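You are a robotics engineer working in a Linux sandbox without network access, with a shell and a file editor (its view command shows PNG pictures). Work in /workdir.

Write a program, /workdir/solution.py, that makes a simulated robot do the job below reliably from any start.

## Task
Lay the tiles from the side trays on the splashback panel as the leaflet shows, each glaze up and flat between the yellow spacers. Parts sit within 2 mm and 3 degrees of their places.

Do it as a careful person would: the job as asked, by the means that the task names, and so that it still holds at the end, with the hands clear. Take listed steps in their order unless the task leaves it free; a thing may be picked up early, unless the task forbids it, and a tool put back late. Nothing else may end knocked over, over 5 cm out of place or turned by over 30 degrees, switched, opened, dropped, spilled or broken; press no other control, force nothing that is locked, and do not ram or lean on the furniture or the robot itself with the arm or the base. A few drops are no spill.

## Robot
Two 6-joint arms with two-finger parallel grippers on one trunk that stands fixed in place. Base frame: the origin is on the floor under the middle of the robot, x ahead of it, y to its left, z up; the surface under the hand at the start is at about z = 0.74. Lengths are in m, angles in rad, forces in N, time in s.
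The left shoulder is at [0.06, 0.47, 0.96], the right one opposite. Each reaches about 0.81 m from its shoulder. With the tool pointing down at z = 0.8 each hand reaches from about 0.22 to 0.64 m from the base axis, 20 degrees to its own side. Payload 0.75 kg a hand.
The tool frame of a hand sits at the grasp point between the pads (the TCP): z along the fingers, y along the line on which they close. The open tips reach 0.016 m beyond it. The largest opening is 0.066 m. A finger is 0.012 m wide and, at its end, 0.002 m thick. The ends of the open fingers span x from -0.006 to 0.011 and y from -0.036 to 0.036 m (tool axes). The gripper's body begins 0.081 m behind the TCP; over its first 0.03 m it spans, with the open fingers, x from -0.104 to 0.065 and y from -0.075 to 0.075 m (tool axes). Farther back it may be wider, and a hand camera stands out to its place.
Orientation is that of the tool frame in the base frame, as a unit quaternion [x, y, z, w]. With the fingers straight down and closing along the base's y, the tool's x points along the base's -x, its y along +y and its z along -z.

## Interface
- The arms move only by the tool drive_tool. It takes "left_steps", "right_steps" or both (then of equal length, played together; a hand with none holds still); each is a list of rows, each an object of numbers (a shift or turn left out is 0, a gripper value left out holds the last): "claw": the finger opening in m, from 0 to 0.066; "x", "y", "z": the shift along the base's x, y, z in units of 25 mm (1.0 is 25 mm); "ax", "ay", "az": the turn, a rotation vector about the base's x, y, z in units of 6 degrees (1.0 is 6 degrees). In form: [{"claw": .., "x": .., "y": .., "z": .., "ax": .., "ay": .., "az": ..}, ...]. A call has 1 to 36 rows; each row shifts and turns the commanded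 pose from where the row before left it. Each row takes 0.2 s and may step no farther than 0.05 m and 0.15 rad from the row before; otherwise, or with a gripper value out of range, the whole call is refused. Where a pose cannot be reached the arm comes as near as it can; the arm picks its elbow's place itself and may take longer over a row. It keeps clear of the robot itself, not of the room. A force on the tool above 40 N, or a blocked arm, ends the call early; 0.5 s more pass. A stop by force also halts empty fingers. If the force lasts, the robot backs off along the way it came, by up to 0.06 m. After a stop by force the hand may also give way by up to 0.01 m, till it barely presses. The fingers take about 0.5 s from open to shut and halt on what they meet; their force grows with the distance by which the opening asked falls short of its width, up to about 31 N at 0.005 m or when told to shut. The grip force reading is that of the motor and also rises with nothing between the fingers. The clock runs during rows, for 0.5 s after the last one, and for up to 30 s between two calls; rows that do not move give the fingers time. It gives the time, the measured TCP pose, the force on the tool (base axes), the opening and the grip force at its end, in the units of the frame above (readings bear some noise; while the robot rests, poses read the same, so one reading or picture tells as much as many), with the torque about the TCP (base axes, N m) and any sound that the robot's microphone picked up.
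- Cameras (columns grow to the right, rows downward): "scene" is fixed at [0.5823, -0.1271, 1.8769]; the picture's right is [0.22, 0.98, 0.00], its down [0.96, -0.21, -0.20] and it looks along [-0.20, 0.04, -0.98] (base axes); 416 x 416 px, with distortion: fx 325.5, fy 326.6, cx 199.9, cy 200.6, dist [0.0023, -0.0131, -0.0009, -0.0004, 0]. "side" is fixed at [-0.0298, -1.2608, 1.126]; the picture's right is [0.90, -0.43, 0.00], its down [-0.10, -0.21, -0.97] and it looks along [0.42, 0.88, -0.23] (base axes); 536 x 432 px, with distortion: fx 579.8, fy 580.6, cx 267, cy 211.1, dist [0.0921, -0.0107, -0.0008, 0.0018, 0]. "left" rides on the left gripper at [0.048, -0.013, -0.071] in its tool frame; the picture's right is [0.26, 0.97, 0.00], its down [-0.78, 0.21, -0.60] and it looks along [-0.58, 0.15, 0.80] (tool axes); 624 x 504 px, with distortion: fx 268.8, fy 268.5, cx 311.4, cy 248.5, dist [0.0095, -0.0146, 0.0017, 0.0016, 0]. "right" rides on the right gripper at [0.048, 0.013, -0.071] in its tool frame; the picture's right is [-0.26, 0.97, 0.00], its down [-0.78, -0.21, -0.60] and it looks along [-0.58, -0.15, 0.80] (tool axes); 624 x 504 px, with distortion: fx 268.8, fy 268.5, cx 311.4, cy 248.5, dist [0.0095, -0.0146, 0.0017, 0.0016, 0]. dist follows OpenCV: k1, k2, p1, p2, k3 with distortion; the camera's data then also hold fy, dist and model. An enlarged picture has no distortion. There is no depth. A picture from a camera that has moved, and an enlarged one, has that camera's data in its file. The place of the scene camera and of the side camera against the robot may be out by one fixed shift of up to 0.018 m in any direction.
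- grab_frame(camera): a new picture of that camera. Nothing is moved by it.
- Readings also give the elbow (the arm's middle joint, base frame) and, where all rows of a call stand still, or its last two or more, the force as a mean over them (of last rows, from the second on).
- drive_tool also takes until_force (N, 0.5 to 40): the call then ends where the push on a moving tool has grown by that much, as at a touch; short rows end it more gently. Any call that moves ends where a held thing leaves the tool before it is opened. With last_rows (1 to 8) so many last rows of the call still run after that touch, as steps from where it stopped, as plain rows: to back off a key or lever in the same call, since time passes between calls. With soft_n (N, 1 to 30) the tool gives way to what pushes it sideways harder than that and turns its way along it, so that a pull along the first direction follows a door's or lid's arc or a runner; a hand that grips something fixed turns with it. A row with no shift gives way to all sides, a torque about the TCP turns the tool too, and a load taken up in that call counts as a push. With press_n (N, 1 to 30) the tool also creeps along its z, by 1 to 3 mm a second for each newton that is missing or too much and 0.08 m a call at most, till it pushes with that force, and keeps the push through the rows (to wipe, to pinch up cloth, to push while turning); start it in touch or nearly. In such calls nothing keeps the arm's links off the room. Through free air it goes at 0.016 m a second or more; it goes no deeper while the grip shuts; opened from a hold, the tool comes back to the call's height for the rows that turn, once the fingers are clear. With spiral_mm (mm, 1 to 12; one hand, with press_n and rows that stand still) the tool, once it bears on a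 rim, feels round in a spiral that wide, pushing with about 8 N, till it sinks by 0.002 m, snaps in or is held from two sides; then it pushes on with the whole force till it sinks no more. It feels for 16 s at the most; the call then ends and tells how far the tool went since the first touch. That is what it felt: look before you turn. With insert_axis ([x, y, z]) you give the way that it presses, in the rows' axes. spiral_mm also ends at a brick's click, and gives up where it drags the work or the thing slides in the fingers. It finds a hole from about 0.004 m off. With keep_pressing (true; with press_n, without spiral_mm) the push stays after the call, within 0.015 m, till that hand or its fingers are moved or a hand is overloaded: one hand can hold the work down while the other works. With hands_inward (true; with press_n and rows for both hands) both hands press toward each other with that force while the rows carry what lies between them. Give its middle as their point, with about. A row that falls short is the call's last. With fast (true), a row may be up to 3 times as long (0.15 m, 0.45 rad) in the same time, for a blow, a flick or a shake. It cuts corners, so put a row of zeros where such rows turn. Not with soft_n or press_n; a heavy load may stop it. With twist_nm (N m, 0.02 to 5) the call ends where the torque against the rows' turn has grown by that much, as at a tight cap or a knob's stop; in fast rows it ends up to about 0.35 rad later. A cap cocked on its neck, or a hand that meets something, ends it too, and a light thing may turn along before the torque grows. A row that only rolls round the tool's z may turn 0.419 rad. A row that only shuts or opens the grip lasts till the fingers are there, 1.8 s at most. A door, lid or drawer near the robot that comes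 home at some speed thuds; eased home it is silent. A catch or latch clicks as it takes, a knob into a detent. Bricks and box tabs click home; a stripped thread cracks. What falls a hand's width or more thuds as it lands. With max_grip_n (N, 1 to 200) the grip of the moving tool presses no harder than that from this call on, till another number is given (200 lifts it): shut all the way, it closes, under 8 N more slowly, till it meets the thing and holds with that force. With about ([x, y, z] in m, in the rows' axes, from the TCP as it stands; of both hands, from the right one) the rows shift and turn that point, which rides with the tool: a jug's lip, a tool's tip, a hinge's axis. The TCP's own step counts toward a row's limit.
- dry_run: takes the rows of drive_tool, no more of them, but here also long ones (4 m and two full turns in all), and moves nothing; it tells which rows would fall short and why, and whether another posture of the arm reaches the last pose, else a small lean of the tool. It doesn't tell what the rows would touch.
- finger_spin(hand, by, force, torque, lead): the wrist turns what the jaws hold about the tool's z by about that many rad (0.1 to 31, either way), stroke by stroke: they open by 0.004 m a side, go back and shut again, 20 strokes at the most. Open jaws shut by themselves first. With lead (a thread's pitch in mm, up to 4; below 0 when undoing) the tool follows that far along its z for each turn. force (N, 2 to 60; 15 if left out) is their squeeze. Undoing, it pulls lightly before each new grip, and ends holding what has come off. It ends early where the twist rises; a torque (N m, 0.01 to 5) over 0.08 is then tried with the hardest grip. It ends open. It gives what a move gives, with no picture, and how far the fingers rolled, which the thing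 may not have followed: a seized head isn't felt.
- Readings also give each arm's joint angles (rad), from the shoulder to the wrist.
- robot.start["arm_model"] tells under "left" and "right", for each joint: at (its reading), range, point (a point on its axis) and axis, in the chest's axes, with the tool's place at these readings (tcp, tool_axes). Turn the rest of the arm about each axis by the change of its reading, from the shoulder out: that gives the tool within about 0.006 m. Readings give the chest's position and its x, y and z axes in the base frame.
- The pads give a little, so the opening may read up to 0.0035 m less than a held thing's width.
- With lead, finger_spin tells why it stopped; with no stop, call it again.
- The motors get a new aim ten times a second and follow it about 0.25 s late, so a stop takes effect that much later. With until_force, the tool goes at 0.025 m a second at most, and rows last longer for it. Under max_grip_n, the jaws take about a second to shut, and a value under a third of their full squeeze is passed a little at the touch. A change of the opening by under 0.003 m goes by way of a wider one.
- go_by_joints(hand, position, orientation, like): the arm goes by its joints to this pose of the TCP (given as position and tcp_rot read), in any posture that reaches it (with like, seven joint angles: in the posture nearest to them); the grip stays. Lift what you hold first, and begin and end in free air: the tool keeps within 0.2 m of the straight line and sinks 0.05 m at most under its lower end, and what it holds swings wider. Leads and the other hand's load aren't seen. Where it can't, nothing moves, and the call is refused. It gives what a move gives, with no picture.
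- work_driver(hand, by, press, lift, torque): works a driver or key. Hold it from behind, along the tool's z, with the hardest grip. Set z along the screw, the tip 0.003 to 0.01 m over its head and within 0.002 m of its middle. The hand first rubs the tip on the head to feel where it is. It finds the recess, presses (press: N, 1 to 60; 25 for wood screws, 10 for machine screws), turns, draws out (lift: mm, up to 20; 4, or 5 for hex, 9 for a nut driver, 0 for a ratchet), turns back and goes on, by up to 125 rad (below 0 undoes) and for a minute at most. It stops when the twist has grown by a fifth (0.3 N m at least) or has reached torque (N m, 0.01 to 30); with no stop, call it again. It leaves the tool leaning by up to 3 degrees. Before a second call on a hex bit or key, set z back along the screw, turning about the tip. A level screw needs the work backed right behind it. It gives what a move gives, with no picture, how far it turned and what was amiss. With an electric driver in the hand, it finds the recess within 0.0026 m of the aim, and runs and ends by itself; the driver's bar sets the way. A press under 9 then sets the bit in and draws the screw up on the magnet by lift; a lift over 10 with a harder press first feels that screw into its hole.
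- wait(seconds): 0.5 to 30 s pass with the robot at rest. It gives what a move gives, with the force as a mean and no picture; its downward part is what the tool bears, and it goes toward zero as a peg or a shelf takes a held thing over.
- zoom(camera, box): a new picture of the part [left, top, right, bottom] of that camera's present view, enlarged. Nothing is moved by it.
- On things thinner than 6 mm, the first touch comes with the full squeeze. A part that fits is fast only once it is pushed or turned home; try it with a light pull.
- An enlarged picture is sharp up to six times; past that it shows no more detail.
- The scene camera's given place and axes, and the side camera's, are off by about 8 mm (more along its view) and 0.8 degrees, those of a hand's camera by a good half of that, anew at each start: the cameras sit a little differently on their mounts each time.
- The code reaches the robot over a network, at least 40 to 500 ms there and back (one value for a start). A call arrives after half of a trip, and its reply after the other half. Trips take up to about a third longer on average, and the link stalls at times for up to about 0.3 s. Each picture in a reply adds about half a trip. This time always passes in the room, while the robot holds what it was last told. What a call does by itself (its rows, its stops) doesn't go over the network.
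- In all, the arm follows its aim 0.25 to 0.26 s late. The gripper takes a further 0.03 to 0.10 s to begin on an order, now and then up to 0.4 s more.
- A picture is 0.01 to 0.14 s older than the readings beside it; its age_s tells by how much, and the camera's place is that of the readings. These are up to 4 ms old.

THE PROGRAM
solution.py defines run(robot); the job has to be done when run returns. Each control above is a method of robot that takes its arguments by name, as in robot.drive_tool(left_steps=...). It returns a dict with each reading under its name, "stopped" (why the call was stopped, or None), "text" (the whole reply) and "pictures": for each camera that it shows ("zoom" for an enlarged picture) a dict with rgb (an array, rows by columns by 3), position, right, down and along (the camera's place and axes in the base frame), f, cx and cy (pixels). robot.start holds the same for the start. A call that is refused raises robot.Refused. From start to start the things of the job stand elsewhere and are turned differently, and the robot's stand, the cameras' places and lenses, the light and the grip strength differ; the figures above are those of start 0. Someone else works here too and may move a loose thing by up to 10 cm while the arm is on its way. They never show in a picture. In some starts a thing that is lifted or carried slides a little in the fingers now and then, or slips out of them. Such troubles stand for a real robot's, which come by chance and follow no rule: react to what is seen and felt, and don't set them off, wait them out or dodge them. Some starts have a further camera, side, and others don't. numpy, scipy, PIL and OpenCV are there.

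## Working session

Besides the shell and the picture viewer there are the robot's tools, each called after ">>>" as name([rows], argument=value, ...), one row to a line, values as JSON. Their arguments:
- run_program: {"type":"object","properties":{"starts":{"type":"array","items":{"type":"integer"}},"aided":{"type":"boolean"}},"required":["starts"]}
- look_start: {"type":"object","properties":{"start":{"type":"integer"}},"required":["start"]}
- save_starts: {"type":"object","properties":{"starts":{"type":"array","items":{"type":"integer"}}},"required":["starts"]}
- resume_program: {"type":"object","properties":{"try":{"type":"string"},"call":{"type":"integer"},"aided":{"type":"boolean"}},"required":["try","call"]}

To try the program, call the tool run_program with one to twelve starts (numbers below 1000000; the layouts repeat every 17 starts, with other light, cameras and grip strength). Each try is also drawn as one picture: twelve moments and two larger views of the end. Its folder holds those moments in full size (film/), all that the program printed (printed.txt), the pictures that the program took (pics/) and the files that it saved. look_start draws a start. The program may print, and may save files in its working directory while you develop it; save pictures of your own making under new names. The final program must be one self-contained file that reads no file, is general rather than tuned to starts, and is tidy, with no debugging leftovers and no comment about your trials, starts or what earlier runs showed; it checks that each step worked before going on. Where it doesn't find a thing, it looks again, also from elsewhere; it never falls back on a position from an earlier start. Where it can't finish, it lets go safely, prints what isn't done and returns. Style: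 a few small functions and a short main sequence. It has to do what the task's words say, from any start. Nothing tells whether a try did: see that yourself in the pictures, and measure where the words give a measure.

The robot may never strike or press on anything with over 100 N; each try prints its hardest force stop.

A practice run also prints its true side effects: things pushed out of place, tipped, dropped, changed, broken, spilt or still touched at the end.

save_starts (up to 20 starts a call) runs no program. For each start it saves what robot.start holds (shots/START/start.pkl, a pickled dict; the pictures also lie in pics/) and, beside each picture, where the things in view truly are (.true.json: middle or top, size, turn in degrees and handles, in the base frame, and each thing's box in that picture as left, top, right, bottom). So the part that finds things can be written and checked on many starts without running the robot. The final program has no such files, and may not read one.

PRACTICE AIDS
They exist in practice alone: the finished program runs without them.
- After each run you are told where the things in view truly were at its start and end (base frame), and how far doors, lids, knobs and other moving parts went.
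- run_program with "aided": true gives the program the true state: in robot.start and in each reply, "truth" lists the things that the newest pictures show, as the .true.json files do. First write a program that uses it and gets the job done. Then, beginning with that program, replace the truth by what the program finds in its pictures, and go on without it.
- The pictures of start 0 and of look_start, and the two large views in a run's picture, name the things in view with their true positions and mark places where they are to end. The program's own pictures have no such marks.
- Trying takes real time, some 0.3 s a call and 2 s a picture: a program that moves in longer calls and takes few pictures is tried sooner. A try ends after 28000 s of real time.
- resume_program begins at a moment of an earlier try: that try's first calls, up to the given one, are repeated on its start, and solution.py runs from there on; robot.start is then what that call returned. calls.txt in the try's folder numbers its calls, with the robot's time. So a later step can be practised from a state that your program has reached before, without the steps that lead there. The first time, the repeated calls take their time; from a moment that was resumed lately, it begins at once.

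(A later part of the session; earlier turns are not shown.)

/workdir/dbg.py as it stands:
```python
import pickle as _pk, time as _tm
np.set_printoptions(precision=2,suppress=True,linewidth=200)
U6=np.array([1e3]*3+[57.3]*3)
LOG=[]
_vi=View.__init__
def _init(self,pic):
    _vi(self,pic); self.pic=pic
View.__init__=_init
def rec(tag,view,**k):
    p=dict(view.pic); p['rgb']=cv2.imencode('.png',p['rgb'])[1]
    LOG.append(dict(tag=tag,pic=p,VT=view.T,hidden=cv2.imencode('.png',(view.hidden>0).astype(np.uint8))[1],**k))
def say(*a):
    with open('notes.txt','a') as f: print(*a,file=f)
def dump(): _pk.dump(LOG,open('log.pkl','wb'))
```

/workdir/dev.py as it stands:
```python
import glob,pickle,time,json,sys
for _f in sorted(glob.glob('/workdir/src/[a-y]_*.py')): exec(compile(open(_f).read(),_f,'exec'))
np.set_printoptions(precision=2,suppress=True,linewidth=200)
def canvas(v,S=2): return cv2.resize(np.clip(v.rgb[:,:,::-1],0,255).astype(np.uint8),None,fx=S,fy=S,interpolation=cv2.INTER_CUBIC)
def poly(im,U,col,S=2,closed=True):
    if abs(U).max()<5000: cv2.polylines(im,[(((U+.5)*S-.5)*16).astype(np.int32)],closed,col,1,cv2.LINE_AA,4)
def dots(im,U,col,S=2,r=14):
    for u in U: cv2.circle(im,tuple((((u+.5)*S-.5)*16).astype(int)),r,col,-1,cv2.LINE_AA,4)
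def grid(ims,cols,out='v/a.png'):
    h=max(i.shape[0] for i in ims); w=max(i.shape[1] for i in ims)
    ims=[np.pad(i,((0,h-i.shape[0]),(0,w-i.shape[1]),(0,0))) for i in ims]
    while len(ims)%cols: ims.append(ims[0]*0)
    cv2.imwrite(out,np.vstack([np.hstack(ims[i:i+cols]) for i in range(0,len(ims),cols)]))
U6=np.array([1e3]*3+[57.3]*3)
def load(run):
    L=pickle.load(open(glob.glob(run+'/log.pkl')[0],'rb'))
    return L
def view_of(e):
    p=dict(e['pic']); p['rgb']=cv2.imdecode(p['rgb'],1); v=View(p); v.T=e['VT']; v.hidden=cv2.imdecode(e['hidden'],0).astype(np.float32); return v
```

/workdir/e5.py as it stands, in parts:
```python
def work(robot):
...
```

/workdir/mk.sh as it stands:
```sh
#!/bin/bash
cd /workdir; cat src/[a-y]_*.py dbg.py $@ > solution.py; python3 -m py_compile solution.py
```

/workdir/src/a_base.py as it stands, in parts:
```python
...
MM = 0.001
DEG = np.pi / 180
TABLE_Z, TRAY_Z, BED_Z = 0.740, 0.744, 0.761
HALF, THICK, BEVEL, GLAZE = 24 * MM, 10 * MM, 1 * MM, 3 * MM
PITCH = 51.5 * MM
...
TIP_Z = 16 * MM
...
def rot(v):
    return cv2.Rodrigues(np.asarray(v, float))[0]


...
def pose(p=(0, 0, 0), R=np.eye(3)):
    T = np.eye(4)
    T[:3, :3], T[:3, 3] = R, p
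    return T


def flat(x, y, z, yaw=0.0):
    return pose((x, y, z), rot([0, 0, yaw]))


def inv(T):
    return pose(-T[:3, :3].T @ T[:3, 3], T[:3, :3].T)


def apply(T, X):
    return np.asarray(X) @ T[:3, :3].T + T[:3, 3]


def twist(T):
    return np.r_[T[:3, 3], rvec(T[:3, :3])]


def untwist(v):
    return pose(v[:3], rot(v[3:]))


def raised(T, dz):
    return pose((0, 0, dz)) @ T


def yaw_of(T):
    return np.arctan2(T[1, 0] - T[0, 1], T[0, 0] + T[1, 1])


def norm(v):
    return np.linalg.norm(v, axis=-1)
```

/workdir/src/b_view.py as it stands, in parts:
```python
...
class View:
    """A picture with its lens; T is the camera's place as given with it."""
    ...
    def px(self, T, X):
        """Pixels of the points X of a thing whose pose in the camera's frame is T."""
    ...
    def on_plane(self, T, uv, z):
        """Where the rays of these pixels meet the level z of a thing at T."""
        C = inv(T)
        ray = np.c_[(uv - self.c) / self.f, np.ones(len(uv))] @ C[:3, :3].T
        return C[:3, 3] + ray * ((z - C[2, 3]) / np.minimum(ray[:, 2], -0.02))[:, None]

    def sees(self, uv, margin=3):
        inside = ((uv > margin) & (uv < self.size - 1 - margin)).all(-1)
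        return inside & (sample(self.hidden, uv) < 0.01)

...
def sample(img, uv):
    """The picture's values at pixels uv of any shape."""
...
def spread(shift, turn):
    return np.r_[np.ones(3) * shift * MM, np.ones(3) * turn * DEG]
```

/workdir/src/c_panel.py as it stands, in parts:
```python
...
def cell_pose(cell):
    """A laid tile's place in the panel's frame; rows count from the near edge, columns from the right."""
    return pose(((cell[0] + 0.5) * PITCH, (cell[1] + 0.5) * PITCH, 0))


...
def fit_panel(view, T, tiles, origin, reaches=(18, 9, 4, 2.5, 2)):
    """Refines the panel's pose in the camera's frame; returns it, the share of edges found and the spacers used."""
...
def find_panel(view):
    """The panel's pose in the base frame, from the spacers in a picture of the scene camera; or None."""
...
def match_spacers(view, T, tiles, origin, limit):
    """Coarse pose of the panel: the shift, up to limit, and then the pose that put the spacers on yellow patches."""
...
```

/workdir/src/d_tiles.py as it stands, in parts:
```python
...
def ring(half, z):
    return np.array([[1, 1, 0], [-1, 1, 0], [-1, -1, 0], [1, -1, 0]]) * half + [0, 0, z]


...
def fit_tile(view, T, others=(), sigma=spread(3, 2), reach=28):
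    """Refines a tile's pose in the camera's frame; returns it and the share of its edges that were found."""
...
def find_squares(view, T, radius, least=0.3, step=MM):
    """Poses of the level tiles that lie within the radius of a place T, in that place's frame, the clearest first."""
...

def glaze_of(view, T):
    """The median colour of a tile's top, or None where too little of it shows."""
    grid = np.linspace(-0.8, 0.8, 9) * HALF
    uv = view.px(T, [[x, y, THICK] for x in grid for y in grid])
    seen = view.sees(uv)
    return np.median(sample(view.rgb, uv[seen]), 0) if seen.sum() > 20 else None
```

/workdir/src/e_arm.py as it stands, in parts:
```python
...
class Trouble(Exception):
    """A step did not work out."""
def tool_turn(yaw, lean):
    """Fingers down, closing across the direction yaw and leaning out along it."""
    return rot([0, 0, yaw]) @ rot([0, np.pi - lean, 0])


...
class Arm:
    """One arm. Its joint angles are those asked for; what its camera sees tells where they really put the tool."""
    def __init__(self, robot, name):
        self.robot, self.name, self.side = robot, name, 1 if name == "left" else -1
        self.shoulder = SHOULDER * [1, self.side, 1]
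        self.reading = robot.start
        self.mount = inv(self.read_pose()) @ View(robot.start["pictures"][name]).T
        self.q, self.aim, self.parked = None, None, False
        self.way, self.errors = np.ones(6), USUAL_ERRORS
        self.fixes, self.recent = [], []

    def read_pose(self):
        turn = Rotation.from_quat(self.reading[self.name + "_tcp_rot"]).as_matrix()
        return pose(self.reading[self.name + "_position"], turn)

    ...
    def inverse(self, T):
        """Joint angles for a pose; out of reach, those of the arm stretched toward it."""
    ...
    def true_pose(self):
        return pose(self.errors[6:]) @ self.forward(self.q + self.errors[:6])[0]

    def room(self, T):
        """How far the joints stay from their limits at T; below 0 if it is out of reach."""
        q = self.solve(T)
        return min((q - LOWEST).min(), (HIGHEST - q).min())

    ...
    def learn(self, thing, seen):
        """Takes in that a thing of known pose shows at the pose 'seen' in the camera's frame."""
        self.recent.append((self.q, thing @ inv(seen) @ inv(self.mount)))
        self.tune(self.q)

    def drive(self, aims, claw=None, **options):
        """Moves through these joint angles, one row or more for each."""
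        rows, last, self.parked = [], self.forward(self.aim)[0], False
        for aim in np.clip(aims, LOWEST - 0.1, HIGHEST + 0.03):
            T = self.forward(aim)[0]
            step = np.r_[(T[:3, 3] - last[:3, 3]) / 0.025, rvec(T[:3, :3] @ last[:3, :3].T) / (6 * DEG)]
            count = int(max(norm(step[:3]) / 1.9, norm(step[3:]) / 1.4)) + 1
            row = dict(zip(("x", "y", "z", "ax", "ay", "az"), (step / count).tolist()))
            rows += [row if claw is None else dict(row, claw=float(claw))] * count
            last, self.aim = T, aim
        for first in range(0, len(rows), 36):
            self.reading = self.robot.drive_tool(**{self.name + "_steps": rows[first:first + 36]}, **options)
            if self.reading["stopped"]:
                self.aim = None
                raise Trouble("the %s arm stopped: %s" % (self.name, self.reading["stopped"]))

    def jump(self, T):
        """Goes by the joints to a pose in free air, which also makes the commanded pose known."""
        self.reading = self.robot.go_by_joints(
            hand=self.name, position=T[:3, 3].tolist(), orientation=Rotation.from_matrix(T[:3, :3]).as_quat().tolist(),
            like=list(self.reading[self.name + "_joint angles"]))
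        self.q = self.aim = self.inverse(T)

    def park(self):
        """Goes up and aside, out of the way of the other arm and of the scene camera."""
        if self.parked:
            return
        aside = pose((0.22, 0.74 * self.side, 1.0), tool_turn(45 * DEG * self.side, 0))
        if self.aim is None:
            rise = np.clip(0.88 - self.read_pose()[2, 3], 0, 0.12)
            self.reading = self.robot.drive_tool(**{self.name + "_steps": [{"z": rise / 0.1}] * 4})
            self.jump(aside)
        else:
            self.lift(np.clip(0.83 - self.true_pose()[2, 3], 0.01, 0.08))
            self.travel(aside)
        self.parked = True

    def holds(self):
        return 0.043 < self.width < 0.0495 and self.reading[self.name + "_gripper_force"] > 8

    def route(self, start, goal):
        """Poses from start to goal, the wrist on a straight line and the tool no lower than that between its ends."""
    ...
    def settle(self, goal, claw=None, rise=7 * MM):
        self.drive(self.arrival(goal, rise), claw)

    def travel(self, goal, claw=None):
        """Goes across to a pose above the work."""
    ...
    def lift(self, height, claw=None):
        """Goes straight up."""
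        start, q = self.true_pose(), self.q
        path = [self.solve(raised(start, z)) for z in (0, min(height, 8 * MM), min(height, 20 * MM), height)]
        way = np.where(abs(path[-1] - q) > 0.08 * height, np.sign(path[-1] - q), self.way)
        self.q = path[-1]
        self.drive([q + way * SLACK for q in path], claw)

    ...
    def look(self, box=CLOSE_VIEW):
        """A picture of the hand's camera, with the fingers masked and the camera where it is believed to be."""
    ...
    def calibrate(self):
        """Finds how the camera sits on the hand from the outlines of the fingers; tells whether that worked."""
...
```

View /workdir/v/a.png

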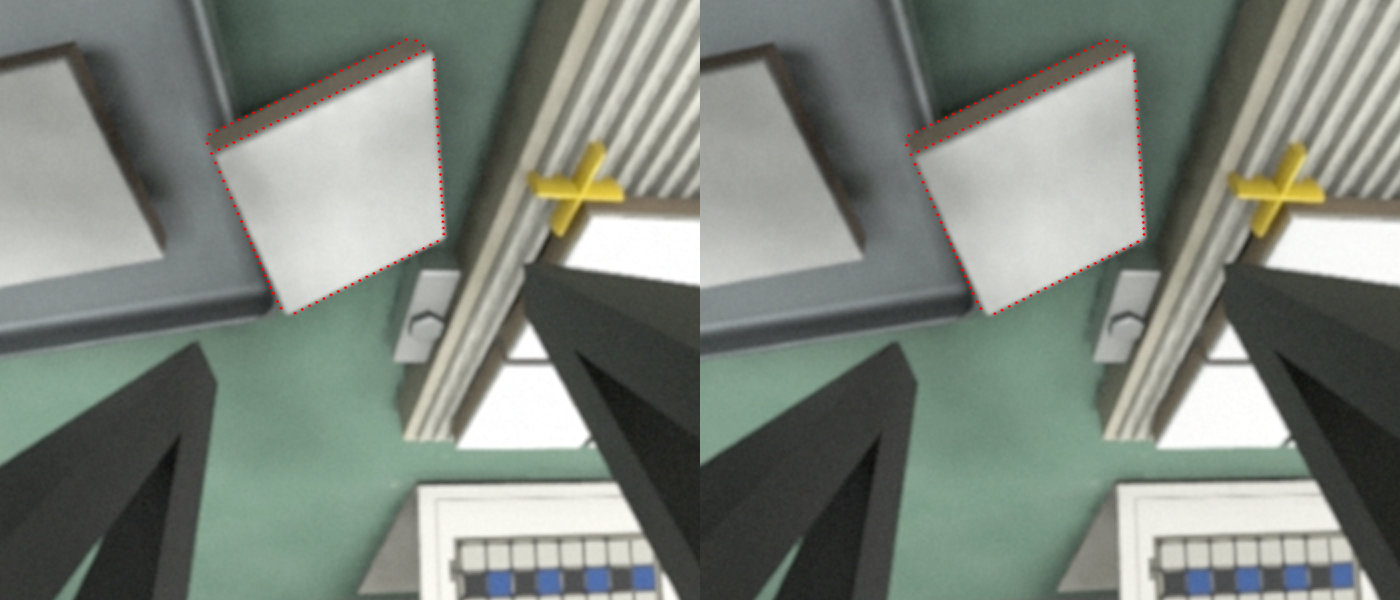

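```bash
cd /workdir && python3 - <<'E'
import re
p='src/e_arm.py'; s=open(p).read()
s=s.replace('''        self.q, self.aim, self.parked = None, None, False
''','''        self.q = self.aim = self.inverse(self.read_pose())
        self.parked = self.exact = False
''')
s=s.replace('''            if self.reading["stopped"]:
                self.aim = None
''','''            if self.reading["stopped"]:
                self.q = self.aim = self.inverse(self.read_pose())
                self.exact = False
''')
s=s.replace('''        self.q = self.aim = self.inverse(T)

''','''        self.q = self.aim = self.inverse(T)
        self.exact = True

''')
s=s.replace('''        if self.aim is None:
            rise = np.clip(0.88 - self.read_pose()[2, 3], 0, 0.12)
            self.reading = self.robot.drive_tool(**{self.name + "_steps": [{"z": rise / 0.1}] * 4})
            self.jump(aside)
        else:
            self.lift(np.clip(0.83 - self.true_pose()[2, 3], 0.01, 0.08))
            self.travel(aside)
''','''        self.lift(np.clip((0.83 if self.exact else 0.87) - self.true_pose()[2, 3], 0.01, 0.11))
        self.travel(aside) if self.exact else self.jump(aside)
''')
open(p,'w').write(s)

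p='src/d_tiles.py'; s=open(p).read()
s=s.replace('''def glaze_of(view, T):''','''def hunt_tile(view, guess, others, tilts):
    """The tile near a level guess that fits best, trying these tilts; returns its pose and the share of edges found."""
    slants = {(0, 0)} | {(tilt * x, tilt * y) for tilt in tilts for x, y in ((1, 0), (-1, 0), (0, 1), (0, -1))}
    tries = []
    for slant, z in itertools.product(np.array(sorted(slants)), (-5 * MM, 5 * MM) if tilts else (-7 * MM, 0, 7 * MM)):
        plane = guess @ pose((0, 0, z + HALF * np.sin(norm(slant))), rot([*slant, 0]))
        tries += [(score, plane @ flat(*T[:3, 3], (yaw_of(T) + np.pi / 4) % (np.pi / 2) - np.pi / 4))
                  for T, score in find_squares(view, plane, 0.03, 0.15, 1.5 * MM)[:1]]
    starts = [guess] + [T for _, T in sorted(tries, key=lambda t: -t[0])[:6]]
    sigma = spread(4, 5 if tilts else 3)
    fitted = [fit_tile(view, T, [inv(T) @ other for other in others], sigma, 18) for T in starts]
    return max(fitted, key=lambda f: f[1] - 0.05 * norm(f[0][:3, 3] - guess[:3, 3]) / 0.02)


def glaze_of(view, T):''')
open(p,'w').write(s)
E
cat > src/f_site.py <<'E'


# ---------------------------------------------------------------- the site

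def in_square(T, X, margin=0.0):
    return abs(apply(inv(T), X)[..., :2]).max(-1) < HALF + margin


def apart(a, b):
    return norm(a[:2, 3] - b[:2, 3])


class Tile:
    """A loose tile. One that is stray has left its place in the tray, and is examined before it is gripped."""

    def __init__(self, place, colour, stray=False):
        self.place, self.shown, self.colour, self.stray = place, place, colour, stray
        self.examined = self.sure = False
        self.failed = []


class Site:
    """What is known of the panel and the tiles."""

    def __init__(self, robot):
        self.robot, self.panel, self.loose, self.shown = robot, None, [], {}
        self.laid = {(r, c) for r in range(5) for c in range(8) if r > 2 or c > 5}
        self.fresh = False

    def laid_poses(self):
        return [cell_pose(cell) for cell in self.laid]

    def obstacles(self, but=None):
        return [self.panel @ T for T in self.laid_poses()] + [t.place for t in self.loose if t is not but]

    def over_panel(self, X, margin=0.0):
        middle = np.array([2.5, 4]) * PITCH
        return (abs(apply(inv(self.panel), X)[..., :2] - middle) < middle + 0.015 + margin).all(-1)

    def overview(self, middle, radius):
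        """An enlarged picture of the scene camera around a point."""
        whole = View(self.robot.start["pictures"]["scene"])
        half = min(whole.f[0] * radius / apply(inv(whole.T), middle)[2], whole.size.min() / 2)
        uv = np.clip(whole.px(inv(whole.T), middle), half, whole.size - half)
        box = [int(a) for a in np.r_[uv - half, uv + half]]
        return View(self.robot.zoom(camera="scene", box=box)["pictures"]["zoom"])

    def locate_panel(self):
        for x, y, radius in ((0.52, -0.03, 0.27), (0.5, -0.06, 0.21), (0.52, 0, 0.36), (0.5, 0.1, 0.25), (0.5, -0.2, 0.25)):
            self.panel = find_panel(self.overview([x, y, BED_Z], radius))
            if self.panel is not None:
                return
        raise Trouble("the panel was not found")

    def squares(self):
        """All tiles that the scene camera shows, each with the colour that it seems to have."""
        middle = apply(self.panel, [2 * PITCH, 4 * PITCH, 0])
        found = []
        for x, y, radius in ((*middle[:2], 0.29), (0.54, middle[1] - 0.43, 0.31), (0.5, middle[1] + 0.41, 0.27)):
            view = self.overview([x, y, TRAY_Z], radius)
            table = np.median(view.rgb.reshape(-1, 3), 0)
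            for place, score in find_squares(view, inv(view.T) @ flat(x, y, TRAY_Z), radius, step=1.5 * MM):
                place = flat(x, y, TRAY_Z) @ place
                top = view.px(inv(view.T) @ place, [[0, 0, THICK]])
                above = view.on_plane(inv(view.T), top, BED_Z + THICK)[0]
                if self.over_panel(above):
                    place[:3, 3] = above - [0, 0, THICK]
                if view.sees(view.px(inv(view.T) @ place, ring(HALF, THICK))).all():
                    found.append((score, place, glaze_of(view, inv(view.T) @ place) / table.mean()))
            rec("survey", view, found=list(found))  #DBG
        tiles = []
        for score, place, glaze in sorted(found, key=lambda f: -f[0]):
            if all(apart(place, tile.place) > 0.03 for tile in tiles):
                colour = "blue" if glaze[2] > 1.25 * glaze[0] else "white" if glaze.mean() > 1.35 else "black"
                tiles.append(Tile(place, colour))
                tiles[-1].glaze, tiles[-1].score = glaze, score  #DBG
        return tiles

    def cell_under(self, place):
        """The cell that a tile seems to fill, if any."""
        T = inv(self.panel) @ place
        cell = tuple(int(i) for i in T[:2, 3] // PITCH)
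        square = abs(np.sin(2 * yaw_of(T))) < 0.15 and apart(T, cell_pose(cell)) < 6 * MM
        return cell if square and 0 <= cell[0] < 5 and 0 <= cell[1] < 8 else None

    def survey(self):
        """Lists the loose tiles anew, keeping what was learnt of those that have not moved."""
        tiles, before, first = self.squares(), self.loose, not self.shown
        self.shown = {self.cell_under(t.place): t.colour for t in tiles}
        self.loose = [t for t in tiles if self.cell_under(t.place) not in self.laid]
        for tile in self.loose:
            tile.stray = not first
            for old in before:
                if apart(tile.place, old.shown) < 8 * MM:
                    tile.colour, tile.sure, tile.failed = old.colour, old.sure, old.failed
                    tile.stray = old.stray or abs(np.sin(2 * yaw_of(inv(old.shown) @ tile.place))) > 0.25
        self.fresh = True
        say("survey", len(self.loose), " ".join("%s%s(%.2f %.2f %.2f)" % (t.colour[:3], "*%.3f,%.3f" % tuple(t.place[:2, 3]) * int(t.stray), t.score, t.glaze.mean(), t.glaze[2] / t.glaze[0]) for t in self.loose if first or t.stray), "unshown", [c for c in self.laid if c not in self.shown])  #DBG

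    def free_spot(self):
        """A place on the table in front of the panel that both arms reach."""
        x = apply(self.panel, [0, 4 * PITCH, 0])[0] - 0.058
        spots = [flat(x, y, TABLE_Z) for y in (0, -0.04, 0.04, -0.08, 0.08)]
        return max(spots, key=lambda T: min([0.075] + [apart(T, t.place) for t in self.loose]))
E
cat > src/g_plan.py <<'E'


# ---------------------------------------------------------------- planning

GRIP_DEPTH, CARRY_Z = 5 * MM, BED_Z + 28 * MM


def grip_pose(lean, back):
    """The tool in a tile's frame: the fingertips just below its top, and back from its middle by so much."""
    R = tool_turn(0, lean)
    lowest, pinch = R @ [4.3 * MM, 0, TIP_Z], R @ [(-0.7 + 5 * min(1, lean / (25 * DEG))) * MM, 0, TIP_Z]
    return pose((-back - pinch[0], 0, THICK - GRIP_DEPTH - lowest[2]), R)


def grip_depth(grip):
    return THICK - apply(grip, [[4.3 * MM, 0, TIP_Z], [-5.7 * MM, 0, TIP_Z]])[:, 2].min()


# Each grip with what it costs: the more the tool leans and the farther back it holds, the farther the tile reaches.
GRIPS = sorted(((abs(lean - 18) / 10 + (max(lean - 36, 0) / 8) ** 2 + back / 6, grip_pose(lean * DEG, back * MM))
                for lean in (0, 8, 14, 18, 22, 26, 30, 34, 38, 42, 45, 48) for back in (0, 7, 13)), key=lambda g: g[0])


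def hover_over(place, grip):
    return raised(place @ grip @ pose((0, 0, -0.025)), 0.025)


def carry_rise(place):
    """How far a tile has to rise to clear the panel."""
    return max(CARRY_Z - apply(place, ring(HALF, 0))[:, 2].min(), 0.02)


def tipped(place, roll):
    """A tile tipped sideways about its lower edge, which brings the wrist nearer to the shoulder."""
    edge = pose((0, -np.sign(roll) * HALF, 0))
    return place @ edge @ pose(R=rot([roll, 0, 0])) @ inv(edge)


def fits(site, arm, T, spare=0.0):
    """Whether the arm reaches a pose near the work and so much beyond it, with the gripper's body clear of the work."""
    out = (T[:3, 3] - arm.shoulder) * [1, 1, 0]
    if min(arm.room(pose(spare * out / norm(out)) @ T), arm.room(raised(T, 0.04))) < 0:
        return False
    body = apply(T, [[0.065, y, -0.081] for y in (-0.075, 0, 0.075)])
    return (body[:, 2] > np.where(site.over_panel(body), BED_Z, TRAY_Z) + THICK + 4 * MM).all()


def least_roll(site, arm, goal, grip, most, spare=0.0):
    """The least that a tile has to be tipped at the goal for the arm to reach it, or None."""
    rolls = -arm.side * np.arange(0, most + DEG, 2 * DEG)
    return next((roll for roll in rolls if fits(site, arm, tipped(goal, roll) @ grip, spare)), None)


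def crowding(site, tile, place, grip):
    """How far the panel or other tiles reach into the room that the fingers need beside a tile, in mm."""
    x, beside = apply(grip, [0, 0, TIP_Z])[0], np.arange(1, 13)
    X = apply(place, [[[x + dx * MM, side * (HALF + d * MM), THICK - GRIP_DEPTH] for dx in (-9, 0, 9) for side in (-1, 1)]
                      for d in beside])
    blocked = site.over_panel(X) & (X[..., 2] < BED_Z)
    for other in site.obstacles(tile):
        if apart(other, place) < 0.09:
            blocked |= in_square(other, X) & (apply(inv(other), X)[..., 2] < THICK - MM)
    return (13 - beside[blocked.any(1)]).max(initial=0)


def best_move(site, arm, tile, goal):
    """The cheapest way for one arm to take a tile to the goal: cost, the tile's pose as gripped, and the grip."""
    best = np.inf, None, None
    for cost, grip in GRIPS:
        roll = least_roll(site, arm, raised(goal, 3 * MM), grip, 6 * DEG, 9 * MM) if cost < best[0] else None
        if roll is None:
            continue
        end = raised(tipped(goal, roll) @ grip, carry_rise(goal))
        for quarter in range(4):
            place = tile.place @ flat(0, 0, 0, quarter * np.pi / 2)
            if abs(yaw_of(place)) > 2.3 or not fits(site, arm, place @ grip, 9 * MM):
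                continue
            total = cost + abs(roll) / (2 * DEG) + 0.4 * abs(yaw_of(place)) + 1.5 * crowding(site, tile, place, grip)
            total += 10 * abs(place[2, 1]) + 8 * sum(abs(np.cos(yaw_of(place) - yaw)) > 0.7 for yaw in tile.failed)
            if total < best[0] and arm.room(hover_over(place, grip)) > 0:
                if min(map(arm.room, arm.route(raised(place @ grip, carry_rise(place)), end))) > 0:
                    best = total, place, grip
    return best


def next_move(site, arms, cell, colour):
    """Chooses arm, tile, grip and goal: the cell itself or, where no arm manages both ends, a spot on the table."""
    goal, spot, options = site.panel @ cell_pose(cell), site.free_spot(), []
    onward = min(best_move(site, arm, Tile(spot, colour), goal)[0] for arm in arms)
    in_the_way = [t for t in site.loose if site.over_panel(t.place[:3, 3], 0.01)]
    wanted = [t for t in site.loose if t.colour == colour] or [t for t in site.loose if not t.sure]
    for tile in [t for t in in_the_way if len(t.failed) < 5] or wanted:
        urge = 12 * tile.stray + 6 * min(norm(tile.place[:2, 3] - arm.shoulder[:2]) for arm in arms)
        targets = [(goal, 0)] if tile in wanted else []
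        if apart(tile.place, spot) > 0.1 or not tile.sure or tile.failed or tile in in_the_way:
            targets.append((spot, min(onward, 20) + 5))
        for arm, (target, extra) in itertools.product(arms, targets):
            cost, place, grip = best_move(site, arm, tile, target)
            options.append((cost + extra - urge, arm, tile, place, grip, target is goal))
    cost, *move = min(options, key=lambda option: option[0], default=[np.inf])
    if cost == np.inf:
        raise Trouble("no %s tile can be brought to its place" % colour)
    return move
E
cat > src/h_job.py <<'E'


# ---------------------------------------------------------------- handling

OPEN, LOOSE, SHUT = 0.058, 0.0508, 0.040
FIRM = np.array([0.15 * MM] * 3 + [0.2 * DEG] * 3)
SLIDING = np.array([4 * MM, 0.2 * MM, 3 * MM, 0.6 * DEG, 6 * DEG, 0.4 * DEG])


def corner_misses(place, T):
    """How far the lower corners of a tile at T lie from those of a tile at the place, in the place's axes."""
    return apply(inv(place) @ T, ring(HALF, 0)) - ring(HALF, 0)


def sight_panel(site, arm, view, near, others=(), limit=0.02):
    """Finds the spacers around a point of the panel and corrects the arm by them; returns the panel as seen."""
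    guess, tiles = inv(view.T) @ site.panel, site.laid_poses() + list(others)
    fitted = fit_panel(view, guess, tiles, near)
    if fitted[1] < 0.85:
        fitted = max(fitted, fit_panel(view, match_spacers(view, guess, tiles, near, limit), tiles, near), key=lambda f: f[1])
    T, share, count = fitted
    view.note = "panel %.2f %d" % (share, count)  #DBG
    if share < 0.7 or count < 2:
        rec("nopanel", view, PT=T, guess=guess, tiles=tiles, near=near); say(view.note)  #DBG
        raise Trouble("the spacers were not seen")
    arm.learn(site.panel, T)
    return T


def side_colour(view, T):
    """A tile's colour from the rim of its glaze on the near side, where no lamp is mirrored."""
    y = np.linspace(-0.6, 0.6, 30) * HALF
    glaze, body = (np.median(sample(view.rgb, view.px(T, np.c_[0 * y - HALF, y, 0 * y + z])), 0) for z in (8.1 * MM, 4.5 * MM))
    view.note2 = glaze.round(), body.round()  #DBG
    return "blue" if glaze[2] > 1.35 * glaze[0] else "white" if glaze[1] > 1.05 * body[1] else "black"


def examine(site, arm, tile, place, grip):
    """Looks how a stray tile lies."""
    arm.travel(raised(hover_over(place, grip), 0.01), OPEN)
    view = arm.look(None)
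    others = [inv(view.T) @ T for T in site.obstacles(tile) if apart(T, place) > 0.04]
    T, share = hunt_tile(view, inv(view.T) @ place, others, (12 * DEG, 26 * DEG, 42 * DEG))
    rec("examine", view, T0=inv(view.T) @ place, T=T, colour=tile.colour); say(" examine %.2f" % share, twist(inv(place) @ view.T @ T) * U6)  #DBG
    if share < 0.7:
        tile.failed.append(yaw_of(place))
        raise Trouble("a stray tile was not made out")
    tile.place, tile.examined = view.T @ T, True


def spot_tile(site, arm, place):
    """Finds the tile from above it, and corrects the arm by it."""
    view = arm.look(None)
    guess = inv(view.T) @ place
    T, share = hunt_tile(view, guess, (), ())
    off, unknown = twist(inv(guess) @ T), min(norm(q - arm.q) for q, _ in arm.fixes)
    rec("spot", view, T0=guess, T=T, colour=0); say(" spot %.2f" % share, off * U6, "%.2f" % unknown)  #DBG
    moved = norm(off[:2]) > (10 + 15 * unknown) * MM and not site.fresh
    if share < 0.7 or moved or norm(off[3:]) > 10 * DEG:
        raise Trouble("a tile is not where it was")
    arm.learn(place, T)


def pick(site, arm, tile, place, grip):
    """Grips a tile by the top of two sides and lifts it; returns its pose in the camera's frame."""
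    tile.failed.append(yaw_of(place))
    arm.travel(hover_over(place, grip), OPEN)
    spot_tile(site, arm, place)
    site.fresh = False
    for attempt in range(6):
        goal = raised(place @ grip, 0 if attempt else 0.011)
        arm.settle(goal)
        view = arm.look()
        T, share = fit_tile(view, inv(view.T) @ place)
        shift = (inv(arm.mount @ T) - inv(place) @ goal)[:3, 3]
        rec("pick", view, T0=inv(view.T) @ place, T=T, colour=tile.colour); say(" pick", attempt, "%.2f" % share, shift * 1e3, twist(inv(view.T @ T) @ place)[3:] * 57.3, side_colour(view, T), *view.note2, arm.reading[arm.name + "_force"])  #DBG
        if share < 0.65:
            raise Trouble("a tile was lost from sight")
        if not attempt and side_colour(view, T) != tile.colour and not tile.sure:
            tile.colour, tile.sure, tile.failed = side_colour(view, T), True, []
            raise Trouble("a tile has another colour than it seemed")
        arm.learn(place, T)
        if attempt and norm(shift[:2]) < 2.5 * MM and -1.5 * MM < shift[2] < (0.7 + 0.3 * attempt) * MM:
            break
    else:
        raise Trouble("the fingers did not get down beside a tile")
    arm.grip(SHUT)
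    if not arm.holds():
        raise Trouble("the fingers closed on nothing")
    site.loose.remove(tile)
    taken = twist(inv(grip) @ inv(arm.mount @ T)) * [1, 0, 1, 0, 1, 0]
    arm.held, arm.colour = inv(grip @ untwist(taken) @ arm.mount), tile.colour
    arm.lift(carry_rise(place))
    arm.held = held_tile(arm, arm.look(), FIRM * [2, 3, 2, 3, 2, 3])


def held_tile(arm, view, sigma=FIRM):
    """The pose of the held tile in the camera's frame: as before, unless the picture shows that it slid."""
    if not arm.holds():
        raise Trouble("a tile slipped out of the fingers")
    T, share = fit_tile(view, arm.held, sigma=sigma, reach=6)
    slid, better = fit_tile(view, arm.held, sigma=SLIDING, reach=45) if share < 0.9 else (T, 0)
    if better > share + 0.15:
        T, share = slid, better
    rec("held", view, T0=arm.held, T=T, colour=0); say("  held %.2f %.2f" % (share, better), twist(inv(arm.held) @ T) * U6, "depth %.1f" % (grip_depth(inv(arm.mount @ T)) * 1e3), arm.width)  #DBG
    if share < 0.4:
        raise Trouble("the held tile was not seen")
    return T


def set_down(site, arm):
    """Leaves the held tile on the table."""
    spot = site.free_spot()
    goal = spot @ inv(arm.mount @ arm.held)
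    arm.travel(raised(goal, carry_rise(spot)))
    arm.settle(raised(goal, -3 * MM), rise=0.015)
    arm.grip(OPEN)
    tile = Tile(spot, arm.colour, stray=True)
    tile.examined = tile.sure = True
    site.loose.append(tile)
    arm.lift(0.05)


def is_seated(site, arm, cell):
    """Looks whether a tile lies flat in the cell."""
    view, C = arm.look(), cell_pose(cell)
    panel = sight_panel(site, arm, view, C[:3, 3], [C])
    T, share = fit_tile(view, panel @ C, [inv(C) @ T for T in site.laid_poses()], spread(1.5, 2))
    misses = corner_misses(panel @ C, T)
    rec("laid", view, T=panel, H=T, colour=0, cell=cell, laid=site.laid_poses()); say(" laid %.2f" % share, view.note, twist(inv(panel @ C) @ T) * U6, side_colour(view, T))  #DBG
    return share > 0.7 and abs(misses[:, :2]).max() < 1.5 * MM and misses[:, 2].max() < 1.8 * MM


def lay(site, arm, cell):
    """Lowers the held tile between the spacers, lets go once it is seen to be between them, and checks its seat."""
    C, roll = cell_pose(cell), 0.0
    for attempt in range(12):
        grip = inv(arm.mount @ arm.held)
        low = max(grip_depth(grip) - 1.8 * MM, 2.5 * MM)
        needed = least_roll(site, arm, raised(site.panel @ C, low), grip, 12 * DEG, 4 * MM if attempt < 3 else 0)
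        if needed is None or low > 6 * MM:
            raise Trouble("a tile cannot be laid as it is held")
        roll = max(roll, needed, key=abs)
        place = tipped(raised(C, (CARRY_Z - BED_Z, 0.012, low)[min(attempt, 2)]), roll)
        (arm.settle if attempt else arm.travel)(site.panel @ place @ grip)
        view = arm.look()
        now = held_tile(arm, view)
        if norm(twist(inv(arm.held) @ now) / FIRM) > 4:
            arm.held = now
        panel = sight_panel(site, arm, view, C[:3, 3], [inv(site.panel) @ view.T @ now])
        misses = corner_misses(panel @ place, now) @ place[:3, :3].T
        aside, above = abs(misses[:, :2]).max(), misses[:, 2].max()
        LOG.pop(); rec("lay", view, T=panel, H=now, colour=0, cell=cell, laid=site.laid_poses()); say(" lay %d roll %.0f" % (attempt, roll / DEG), view.note, twist(inv(panel @ place) @ now) * U6, "aside %.2f above %.1f" % (aside * 1e3, (above + low) * 1e3), arm.reading[arm.name + "_force"], "%.3f" % arm.q[1])  #DBG
        if attempt > 1 and (aside < 0.8 * MM and above < 3 * MM or aside < 1.1 * MM and low + above < 4.2 * MM):
            break
    else:
        raise Trouble("a tile did not go between the spacers")
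    arm.grip(LOOSE)
    arm.lift(0.025)
    if not is_seated(site, arm, cell):
        raise Trouble("a tile does not lie flat")
    site.laid.add(cell)


# ---------------------------------------------------------------- the job

def prepare(site, arm):
    """Finds how the hand's camera sits, and then by the spacers where the hand really is."""
    front = site.free_spot()[0, 3]
    for dx, y, z in ((-0.08, 0.1, 0.83), (-0.06, 0.16, 0.86), (-0.1, 0.02, 0.82)):
        arm.travel(pose((max(front + dx, 0.27), y * arm.side, z), tool_turn(0, 0)))
        if arm.calibrate():
            break
    else:
        raise Trouble("the fingers of the %s hand were not seen" % arm.name)
    for column, height in ((3 + arm.side, 0.09), (3 + 2 * arm.side, 0.11), (3, 0.08)):
        near = cell_pose((1, column))[:3, 3]
        arm.travel(site.panel @ pose(near + [0, 0, height], tool_turn(0, 28 * DEG)))
        try:
            view = arm.look(None)
            sight_panel(site, arm, view, near, limit=0.045)
            say("first fix", arm.name, view.note, arm.errors * 1e3)  #DBG
            return
        except Trouble:
            continue
    raise Trouble("the %s hand's camera did not find the panel" % arm.name)


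def leaflet(site):
    """The cells and their colours in the leaflet's order (white row, band, white row), each row from the middle out."""
    band = ["black", "blue"] if site.shown.get((1, 6)) != "blue" else ["blue", "black"]
    columns = sorted(range(6), key=lambda column: abs((site.panel @ cell_pose((2, column)))[1, 3]))
    return [((row, column), band[column % 2] if row == 1 else "white") for row in (2, 1, 0) for column in columns]


def bring_tile(site, arms, cell, colour):
    """One move toward filling a cell."""
    arm, tile, place, grip, direct = next_move(site, arms, cell, colour)
    say("MOVE", cell, colour, arm.name, "direct" if direct else "stage", twist(place)[[0, 1, 5]] * [1e3, 1e3, 57.3], "lean %.0f back %.0f" % (np.arccos(-grip[2, 2]) / DEG, apply(grip, [0.004, 0, TIP_Z])[0] * -1e3), "t", arm.reading["clock"])  #DBG
    for other in arms:
        if other is not arm:
            other.park()
    if tile.stray and not tile.examined:
        return examine(site, arm, tile, place, grip)
    pick(site, arm, tile, place, grip)
    lay(site, arm, cell) if direct and tile.colour == colour else set_down(site, arm)


def start_afresh(site, arms):
    """Empties the hands, takes them out of the way and looks where the tiles lie."""
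    for arm in arms:
        if arm.holds():
            arm.lift(0.025)
            set_down(site, arm)
        arm.park()
    site.survey()


def fill(site, arms, cell, colour):
    for _ in range(12):
        try:
            bring_tile(site, arms, cell, colour)
        except Trouble as trouble:
            say("TROUBLE", trouble, max(a.reading["clock"] for a in arms)); print(cell, str(trouble)[:70]); dump()  #DBG
            try:
                start_afresh(site, arms)
            except Trouble:
                start_afresh(site, arms)
        if cell in site.laid:
            return


def run(robot):
    site, arms = Site(robot), [Arm(robot, "right"), Arm(robot, "left")]
    try:  #DBG
        for arm in arms:
            arm.park()
        site.locate_panel()
        say("panel", twist(site.panel) * U6)  #DBG
        for arm in arms:
            prepare(site, arm)
            arm.park()
        site.survey()
        for cell, colour in leaflet(site):
            fill(site, arms, cell, colour)
            if cell not in site.laid: return  #DBG
        start_afresh(site, arms)
    finally: print("laid", len(site.laid) - 22); rec("end", site.overview(apply(site.panel, [.08, .16, 0]), .2)); dump()  #DBG
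E
rm src/f_job.py
python3 - <<'E'
p='/workdir/src/e_arm.py'; s=open(p).read()
s=s.replace('''        self.fixes, self.recent = [], []

    def read''','''        self.fixes, self.recent = [], []
        self.held = self.colour = None

    def read''')
open(p,'w').write(s)
E
cat > t1.py <<'E'
from dev import *
exec(open('dbg.py').read().replace("with open('notes.txt','a') as f: print(*a,file=f)","print(*a)"))
class R: start=pickle.load(open('shots/9/start.pkl','rb'))
arms=[Arm(R,'right'),Arm(R,'left')]
site=Site(R)
for ox,oy in ((.445,-.2317),(.41,-.22),(.455,-.18)):
  site=Site(R); site.panel=flat(ox,oy,BED_Z)
  site.loose=[Tile(flat(.43+.07*i,-.34-.07*j,TRAY_Z,-.2),'white') for i in range(4) for j in range(3)]+[Tile(flat(.36+.07*i,.32+.07*j,TRAY_Z,.2),['black','blue'][j]) for i in range(3) for j in range(2)]
  t0=time.time(); out=[]
  for cell,colour in leaflet(site):
    for k in range(3):
        arm,tile,place,grip,direct=next_move(site,arms,cell,colour)
        site.loose.remove(tile)
        if direct:
            out.append('%s%s%s:%.0f/%.0f/%.0f'%(cell,arm.name[0],'S'*k,np.arccos(-grip[2,2])/DEG,apply(grip,[.004,0,TIP_Z])[0]*-1e3,least_roll(site,arm,raised(site.panel@cell_pose(cell),.003),grip,12*DEG,.004)/DEG)); site.laid.add(cell); break
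        t=Tile(site.free_spot(),colour,True); t.sure=t.examined=True; site.loose.append(t)
  print(' '.join(out),time.time()-t0)
E
python3 t1.py
```

```text
(2, 4)r:42/7/4 (2, 3)r:30/-0/0 (2, 5)lS:30/-0/-0 (2, 2)r:18/1/0 (2, 1)r:18/1/0 (2, 0)r:18/1/0 (1, 4)l:34/-0/-0 (1, 3)rS:18/1/0 (1, 5)l:18/1/-0 (1, 2)rS:18/1/0 (1, 1)rS:18/1/0 (1, 0)rS:18/1/0 (0, 4)r:18/1/0 (0, 3)r:18/1/0 (0, 5)r:34/-0/4 (0, 2)r:18/1/0 (0, 1)r:14/2/0 (0, 0)r:14/2/0 6.005313396453857
(2, 4)r:38/-0/2 (2, 3)r:22/0/0 (2, 5)lS:18/1/-0 (2, 2)r:18/1/0 (2, 1)r:18/1/0 (2, 0)r:18/1/0 (1, 4)l:18/1/-0 (1, 3)l:38/-0/-2 (1, 5)l:18/1/-0 (1, 2)rS:18/1/0 (1, 1)rS:18/1/0 (1, 0)rS:18/1/0 (0, 4)r:18/1/0 (0, 3)r:18/1/0 (0, 5)r:34/-0/2 (0, 2)r:18/1/0 (0, 1)r:14/2/0 (0, 0)r:14/2/0 5.5546276569366455
(2, 3)r:45/13/4 (2, 2)r:34/-0/0 (2, 4)lS:34/-0/-0 (2, 1)r:18/1/0 (2, 5)lS:18/1/-0 (2, 0)r:18/1/0 (1, 3)l:38/-0/-0 (1, 2)rS:18/1/0 (1, 4)l:18/1/-0 (1, 1)rS:18/1/0 (1, 5)l:18/1/-0 (1, 0)rS:18/1/0 (0, 3)r:18/1/0 (0, 2)r:18/1/0 (0, 4)r:34/-0/6 (0, 1)r:18/1/0 (0, 5)lS:18/1/-0 (0, 0)r:14/2/0 6.635091543197632
```

```bash
cd /workdir && ./mk.sh
```

```text
(no output)
```

>>> run_program(starts=[0,9,4,13])

```text
start 0: the program ran to its end; ended at 707 s after 418 calls; force stops 0; side effects: none; picture: runs/012_start0/film.png
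truly, at the start (base frame, m): small black tile middle [0.517, 0.326, 0.749], turned -76.0 degrees; small black tile middle [0.446, 0.31, 0.749], turned -77.0 degrees; small black tile middle [0.376, 0.293, 0.749], turned -77.0 degrees; small blue tile middle [0.5, 0.395, 0.749], turned -80.0 degrees; small blue tile middle [0.43, 0.379, 0.749], turned -78.0 degrees; small blue tile middle [0.361, 0.363, 0.749], turned -76.0 degrees; small white tile middle [0.621, -0.478, 0.749], turned -77.0 degrees; small white tile middle [0.55, -0.495, 0.749], turned -77.0 degrees; small white tile middle [0.482, -0.512, 0.749], turned -79.0 degrees; small white tile middle [0.411, -0.528, 0.749], turned -79.0 degrees; small white tile middle [0.603, -0.408, 0.749], turned -74.0 degrees; small white tile middle [0.532, -0.425, 0.749], turned -77.0 degrees; small white tile middle [0.465, -0.442, 0.749], turned -75.0 degrees; small white tile middle [0.395, -0.459, 0.749], turned -78.0 degrees; small white tile middle [0.586, -0.34, 0.749], turned -76.0 degrees; small white tile middle [0.517, -0.357, 0.749], turned -75.0 degrees
truly, at the end (base frame, m): small black tile middle [0.496, 0.015, 0.766], turned -90.0 degrees; small black tile middle [0.446, 0.31, 0.749], turned -77.0 degrees; small black tile middle [0.376, 0.293, 0.749], turned -77.0 degrees; small blue tile middle [0.495, -0.036, 0.766], turned -90.0 degrees; small blue tile middle [0.496, 0.068, 0.766], turned -90.0 degrees; small blue tile middle [0.361, 0.003, 0.745], turned -91.0 degrees; small white tile middle [0.547, 0.015, 0.766], turned 0.0 degrees; small white tile middle [0.547, -0.087, 0.766], turned -90.0 degrees; small white tile middle [0.482, -0.512, 0.749], turned -79.0 degrees; small white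 tile middle [0.411, -0.528, 0.749], turned -79.0 degrees; small white tile middle [0.547, -0.035, 0.766], turned -90.0 degrees; small white tile middle [0.547, -0.138, 0.766], turned -90.0 degrees; small white tile middle [0.465, -0.442, 0.749], turned -75.0 degrees; small white tile middle [0.395, -0.459, 0.749], turned -78.0 degrees; small white tile middle [0.547, 0.067, 0.766], turned 0.0 degrees; small white tile middle [0.547, -0.191, 0.766], turned -90.0 degrees
(2, 5) the left arm stopped: stopped in row 5 (left hand): the held thing lef
(2, 5) the fingers did not get down beside a tile
(1, 5) a tile does not lie flat
(1, 5) the fingers did not get down beside a tile
(1, 5) the fingers did not get down beside a tile
(1, 5) a tile was lost from sight
(1, 5) the fingers did not get down beside a tile
(1, 5) the fingers did not get down beside a tile
(1, 5) the spacers were not seen
laid 8

start 9: the program ran to its end; ended at 898 s after 496 calls; force stops 0; side effects: none; picture: runs/012_start9/film.png
truly, at the start (base frame, m): small black tile middle [0.507, 0.331, 0.749], turned 94.0 degrees; small black tile middle [0.431, 0.33, 0.749], turned -80.0 degrees; small black tile middle [0.359, 0.318, 0.749], turned -81.0 degrees; small blue tile middle [0.486, 0.424, 0.749], turned 133.0 degrees; small blue tile middle [0.419, 0.401, 0.749], turned -81.0 degrees; small blue tile middle [0.349, 0.389, 0.749], turned -80.0 degrees; small white tile middle [0.636, -0.53, 0.749], turned -104.0 degrees; small white tile middle [0.565, -0.512, 0.749], turned -105.0 degrees; small white tile middle [0.497, -0.496, 0.749], turned -106.0 degrees; small white tile middle [0.427, -0.477, 0.749], turned -107.0 degrees; small white tile middle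 [0.652, -0.46, 0.749], turned -101.0 degrees; small white tile middle [0.582, -0.443, 0.749], turned -105.0 degrees; small white tile middle [0.514, -0.425, 0.749], turned -102.0 degrees; small white tile middle [0.444, -0.408, 0.749], turned -106.0 degrees; small white tile middle [0.669, -0.392, 0.749], turned -103.0 degrees; small white tile middle [0.608, -0.363, 0.749], turned 82.0 degrees
truly, at the end (base frame, m): small black tile middle [0.496, 0.015, 0.766], turned 90.0 degrees; small black tile middle [0.496, -0.087, 0.766], turned -90.0 degrees; small black tile middle [0.496, -0.191, 0.766], turned -90.0 degrees; small blue tile middle [0.496, -0.035, 0.766], turned 90.0 degrees; small blue tile middle [0.496, 0.067, 0.766], turned -90.0 degrees; small blue tile middle [0.496, -0.138, 0.766], turned 0.0 degrees; small white tile middle [0.547, 0.067, 0.766], turned -90.0 degrees; small white tile middle [0.547, -0.191, 0.766], turned -90.0 degrees; small white tile middle [0.444, 0.067, 0.766], turned -90.0 degrees; small white tile middle [0.444, -0.19, 0.766], turned -90.0 degrees; small white tile middle [0.547, -0.035, 0.766], turned -90.0 degrees; small white tile middle [0.547, -0.138, 0.766], turned -90.0 degrees; small white tile middle [0.444, -0.035, 0.766], turned -90.0 degrees; small white tile middle [0.444, -0.139, 0.766], turned -90.0 degrees; small white tile middle [0.547, 0.015, 0.766], turned -90.0 degrees; small white tile middle [0.547, -0.087, 0.766], turned 90.0 degrees
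(2, 1) a tile is not where it was
laid 18

start 4: the program ran to its end; ended at 853 s after 547 calls; force stops 0; side effects: none; picture: runs/012_start4/film.png
truly, at the start (base frame, m): small black tile middle [0.572, 0.373, 0.749], turned -61.0 degrees; small black tile middle [0.508, 0.34, 0.749], turned -62.0 degrees; small black tile middle [0.444, 0.307, 0.749], turned -63.0 degrees; small blue tile middle [0.538, 0.436, 0.749], turned -65.0 degrees; small blue tile middle [0.474, 0.403, 0.749], turned -63.0 degrees; small blue tile middle [0.412, 0.37, 0.749], turned -62.0 degrees; small white tile middle [0.756, -0.466, 0.749], turned -90.0 degrees; small white tile middle [0.683, -0.467, 0.749], turned -90.0 degrees; small white tile middle [0.612, -0.469, 0.749], turned -91.0 degrees; small white tile middle [0.54, -0.469, 0.749], turned -92.0 degrees; small white tile middle [0.753, -0.394, 0.749], turned -86.0 degrees; small white tile middle [0.681, -0.396, 0.749], turned -90.0 degrees; small white tile middle [0.611, -0.397, 0.749], turned -87.0 degrees; small white tile middle [0.539, -0.398, 0.749], turned -91.0 degrees; small white tile middle [0.752, -0.325, 0.749], turned -88.0 degrees; small white tile middle [0.681, -0.325, 0.749], turned -88.0 degrees
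truly, at the end (base frame, m): small black tile middle [0.495, 0.015, 0.766], turned -90.0 degrees; small black tile middle [0.495, -0.19, 0.766], turned -90.0 degrees; small black tile middle [0.495, -0.087, 0.766], turned -90.0 degrees; small blue tile middle [0.496, -0.035, 0.766], turned -90.0 degrees; small blue tile middle [0.495, 0.068, 0.766], turned -90.0 degrees; small blue tile middle [0.496, -0.138, 0.766], turned -90.0 degrees; small white tile middle [0.444, -0.087, 0.766], turned -90.0 degrees; small white tile middle [0.547, 0.067, 0.766], turned -90.0 degrees; small white tile middle [0.444, -0.035, 0.766], turned -90.0 degrees; small white tile middle [0.444, -0.191, 0.766], turned -90.0 degrees; small white tile middle [0.444, 0.068, 0.766], turned -90.0 degrees; small white tile middle [0.547, -0.087, 0.766], turned -90.0 degrees; small white tile middle [0.547, -0.191, 0.766], turned -90.0 degrees; small white tile middle [0.444, -0.138, 0.766], turned -90.0 degrees; small white tile middle [0.547, 0.015, 0.766], turned -90.0 degrees; small white tile middle [0.548, -0.035, 0.766], turned -90.0 degrees
(2, 5) the spacers were not seen
(1, 2) a tile is not where it was
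(1, 0) a tile has another colour than it seemed
laid 18

start 13: the program ran to its end; ended at 578 s after 348 calls; force stops 0; side effects: none; picture: runs/012_start13/film.png
truly, at the start (base frame, m): small black tile middle [0.577, 0.309, 0.749], turned -95.0 degrees; small black tile middle [0.505, 0.317, 0.749], turned -96.0 degrees; small black tile middle [0.433, 0.324, 0.749], turned -96.0 degrees; small blue tile middle [0.584, 0.38, 0.749], turned -99.0 degrees; small blue tile middle [0.512, 0.388, 0.749], turned -97.0 degrees; small blue tile middle [0.442, 0.395, 0.749], turned -95.0 degrees; small white tile middle [0.598, -0.468, 0.749], turned 149.0 degrees; small white tile middle [0.519, -0.476, 0.749], turned -76.0 degrees; small white tile middle [0.451, -0.495, 0.749], turned -77.0 degrees; small white tile middle [0.381, -0.513, 0.749], turned -78.0 degrees; small white tile middle [0.57, -0.388, 0.749], turned -72.0 degrees; small white tile middle [0.5, -0.407, 0.749], turned -76.0 degrees; small white tile middle [0.432, -0.425, 0.749], turned -73.0 degrees; small white tile middle [0.363, -0.444, 0.749], turned -77.0 degrees; small white tile middle [0.552, -0.321, 0.749], turned -74.0 degrees; small white tile middle [0.482, -0.339, 0.749], turned -74.0 degrees
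truly, at the end (base frame, m): small black tile middle [0.495, 0.016, 0.766], turned -90.0 degrees; small black tile middle [0.495, -0.088, 0.766], turned -90.0 degrees; small black tile middle [0.433, 0.324, 0.749], turned -96.0 degrees; small blue tile middle [0.496, -0.035, 0.766], turned 180.0 degrees; small blue tile middle [0.512, 0.388, 0.749], turned -97.0 degrees; small blue tile middle [0.442, 0.395, 0.749], turned -95.0 degrees; small white tile middle [0.547, -0.035, 0.766], turned 180.0 degrees; small white tile middle [0.547, 0.067, 0.766], turned -90.0 degrees; small white tile middle [0.451, -0.495, 0.749], turned -77.0 degrees; small white tile middle [0.381, -0.513, 0.749], turned -78.0 degrees; small white tile middle [0.547, -0.087, 0.766], turned -90.0 degrees; small white tile middle [0.547, -0.138, 0.766], turned -90.0 degrees; small white tile middle [0.432, -0.425, 0.749], turned -73.0 degrees; small white tile middle [0.363, -0.444, 0.749], turned -77.0 degrees; small white tile middle [0.547, 0.015, 0.766], turned -90.0 degrees; small white tile middle [0.547, -0.191, 0.766], turned -90.0 degrees
(1, 2) a tile does not lie flat
(1, 2) the fingers closed on nothing
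(1, 2) a tile was lost from sight
(1, 2) the fingers closed on nothing
(1, 2) the fingers closed on nothing
(1, 2) the fingers closed on nothing
laid 8
```

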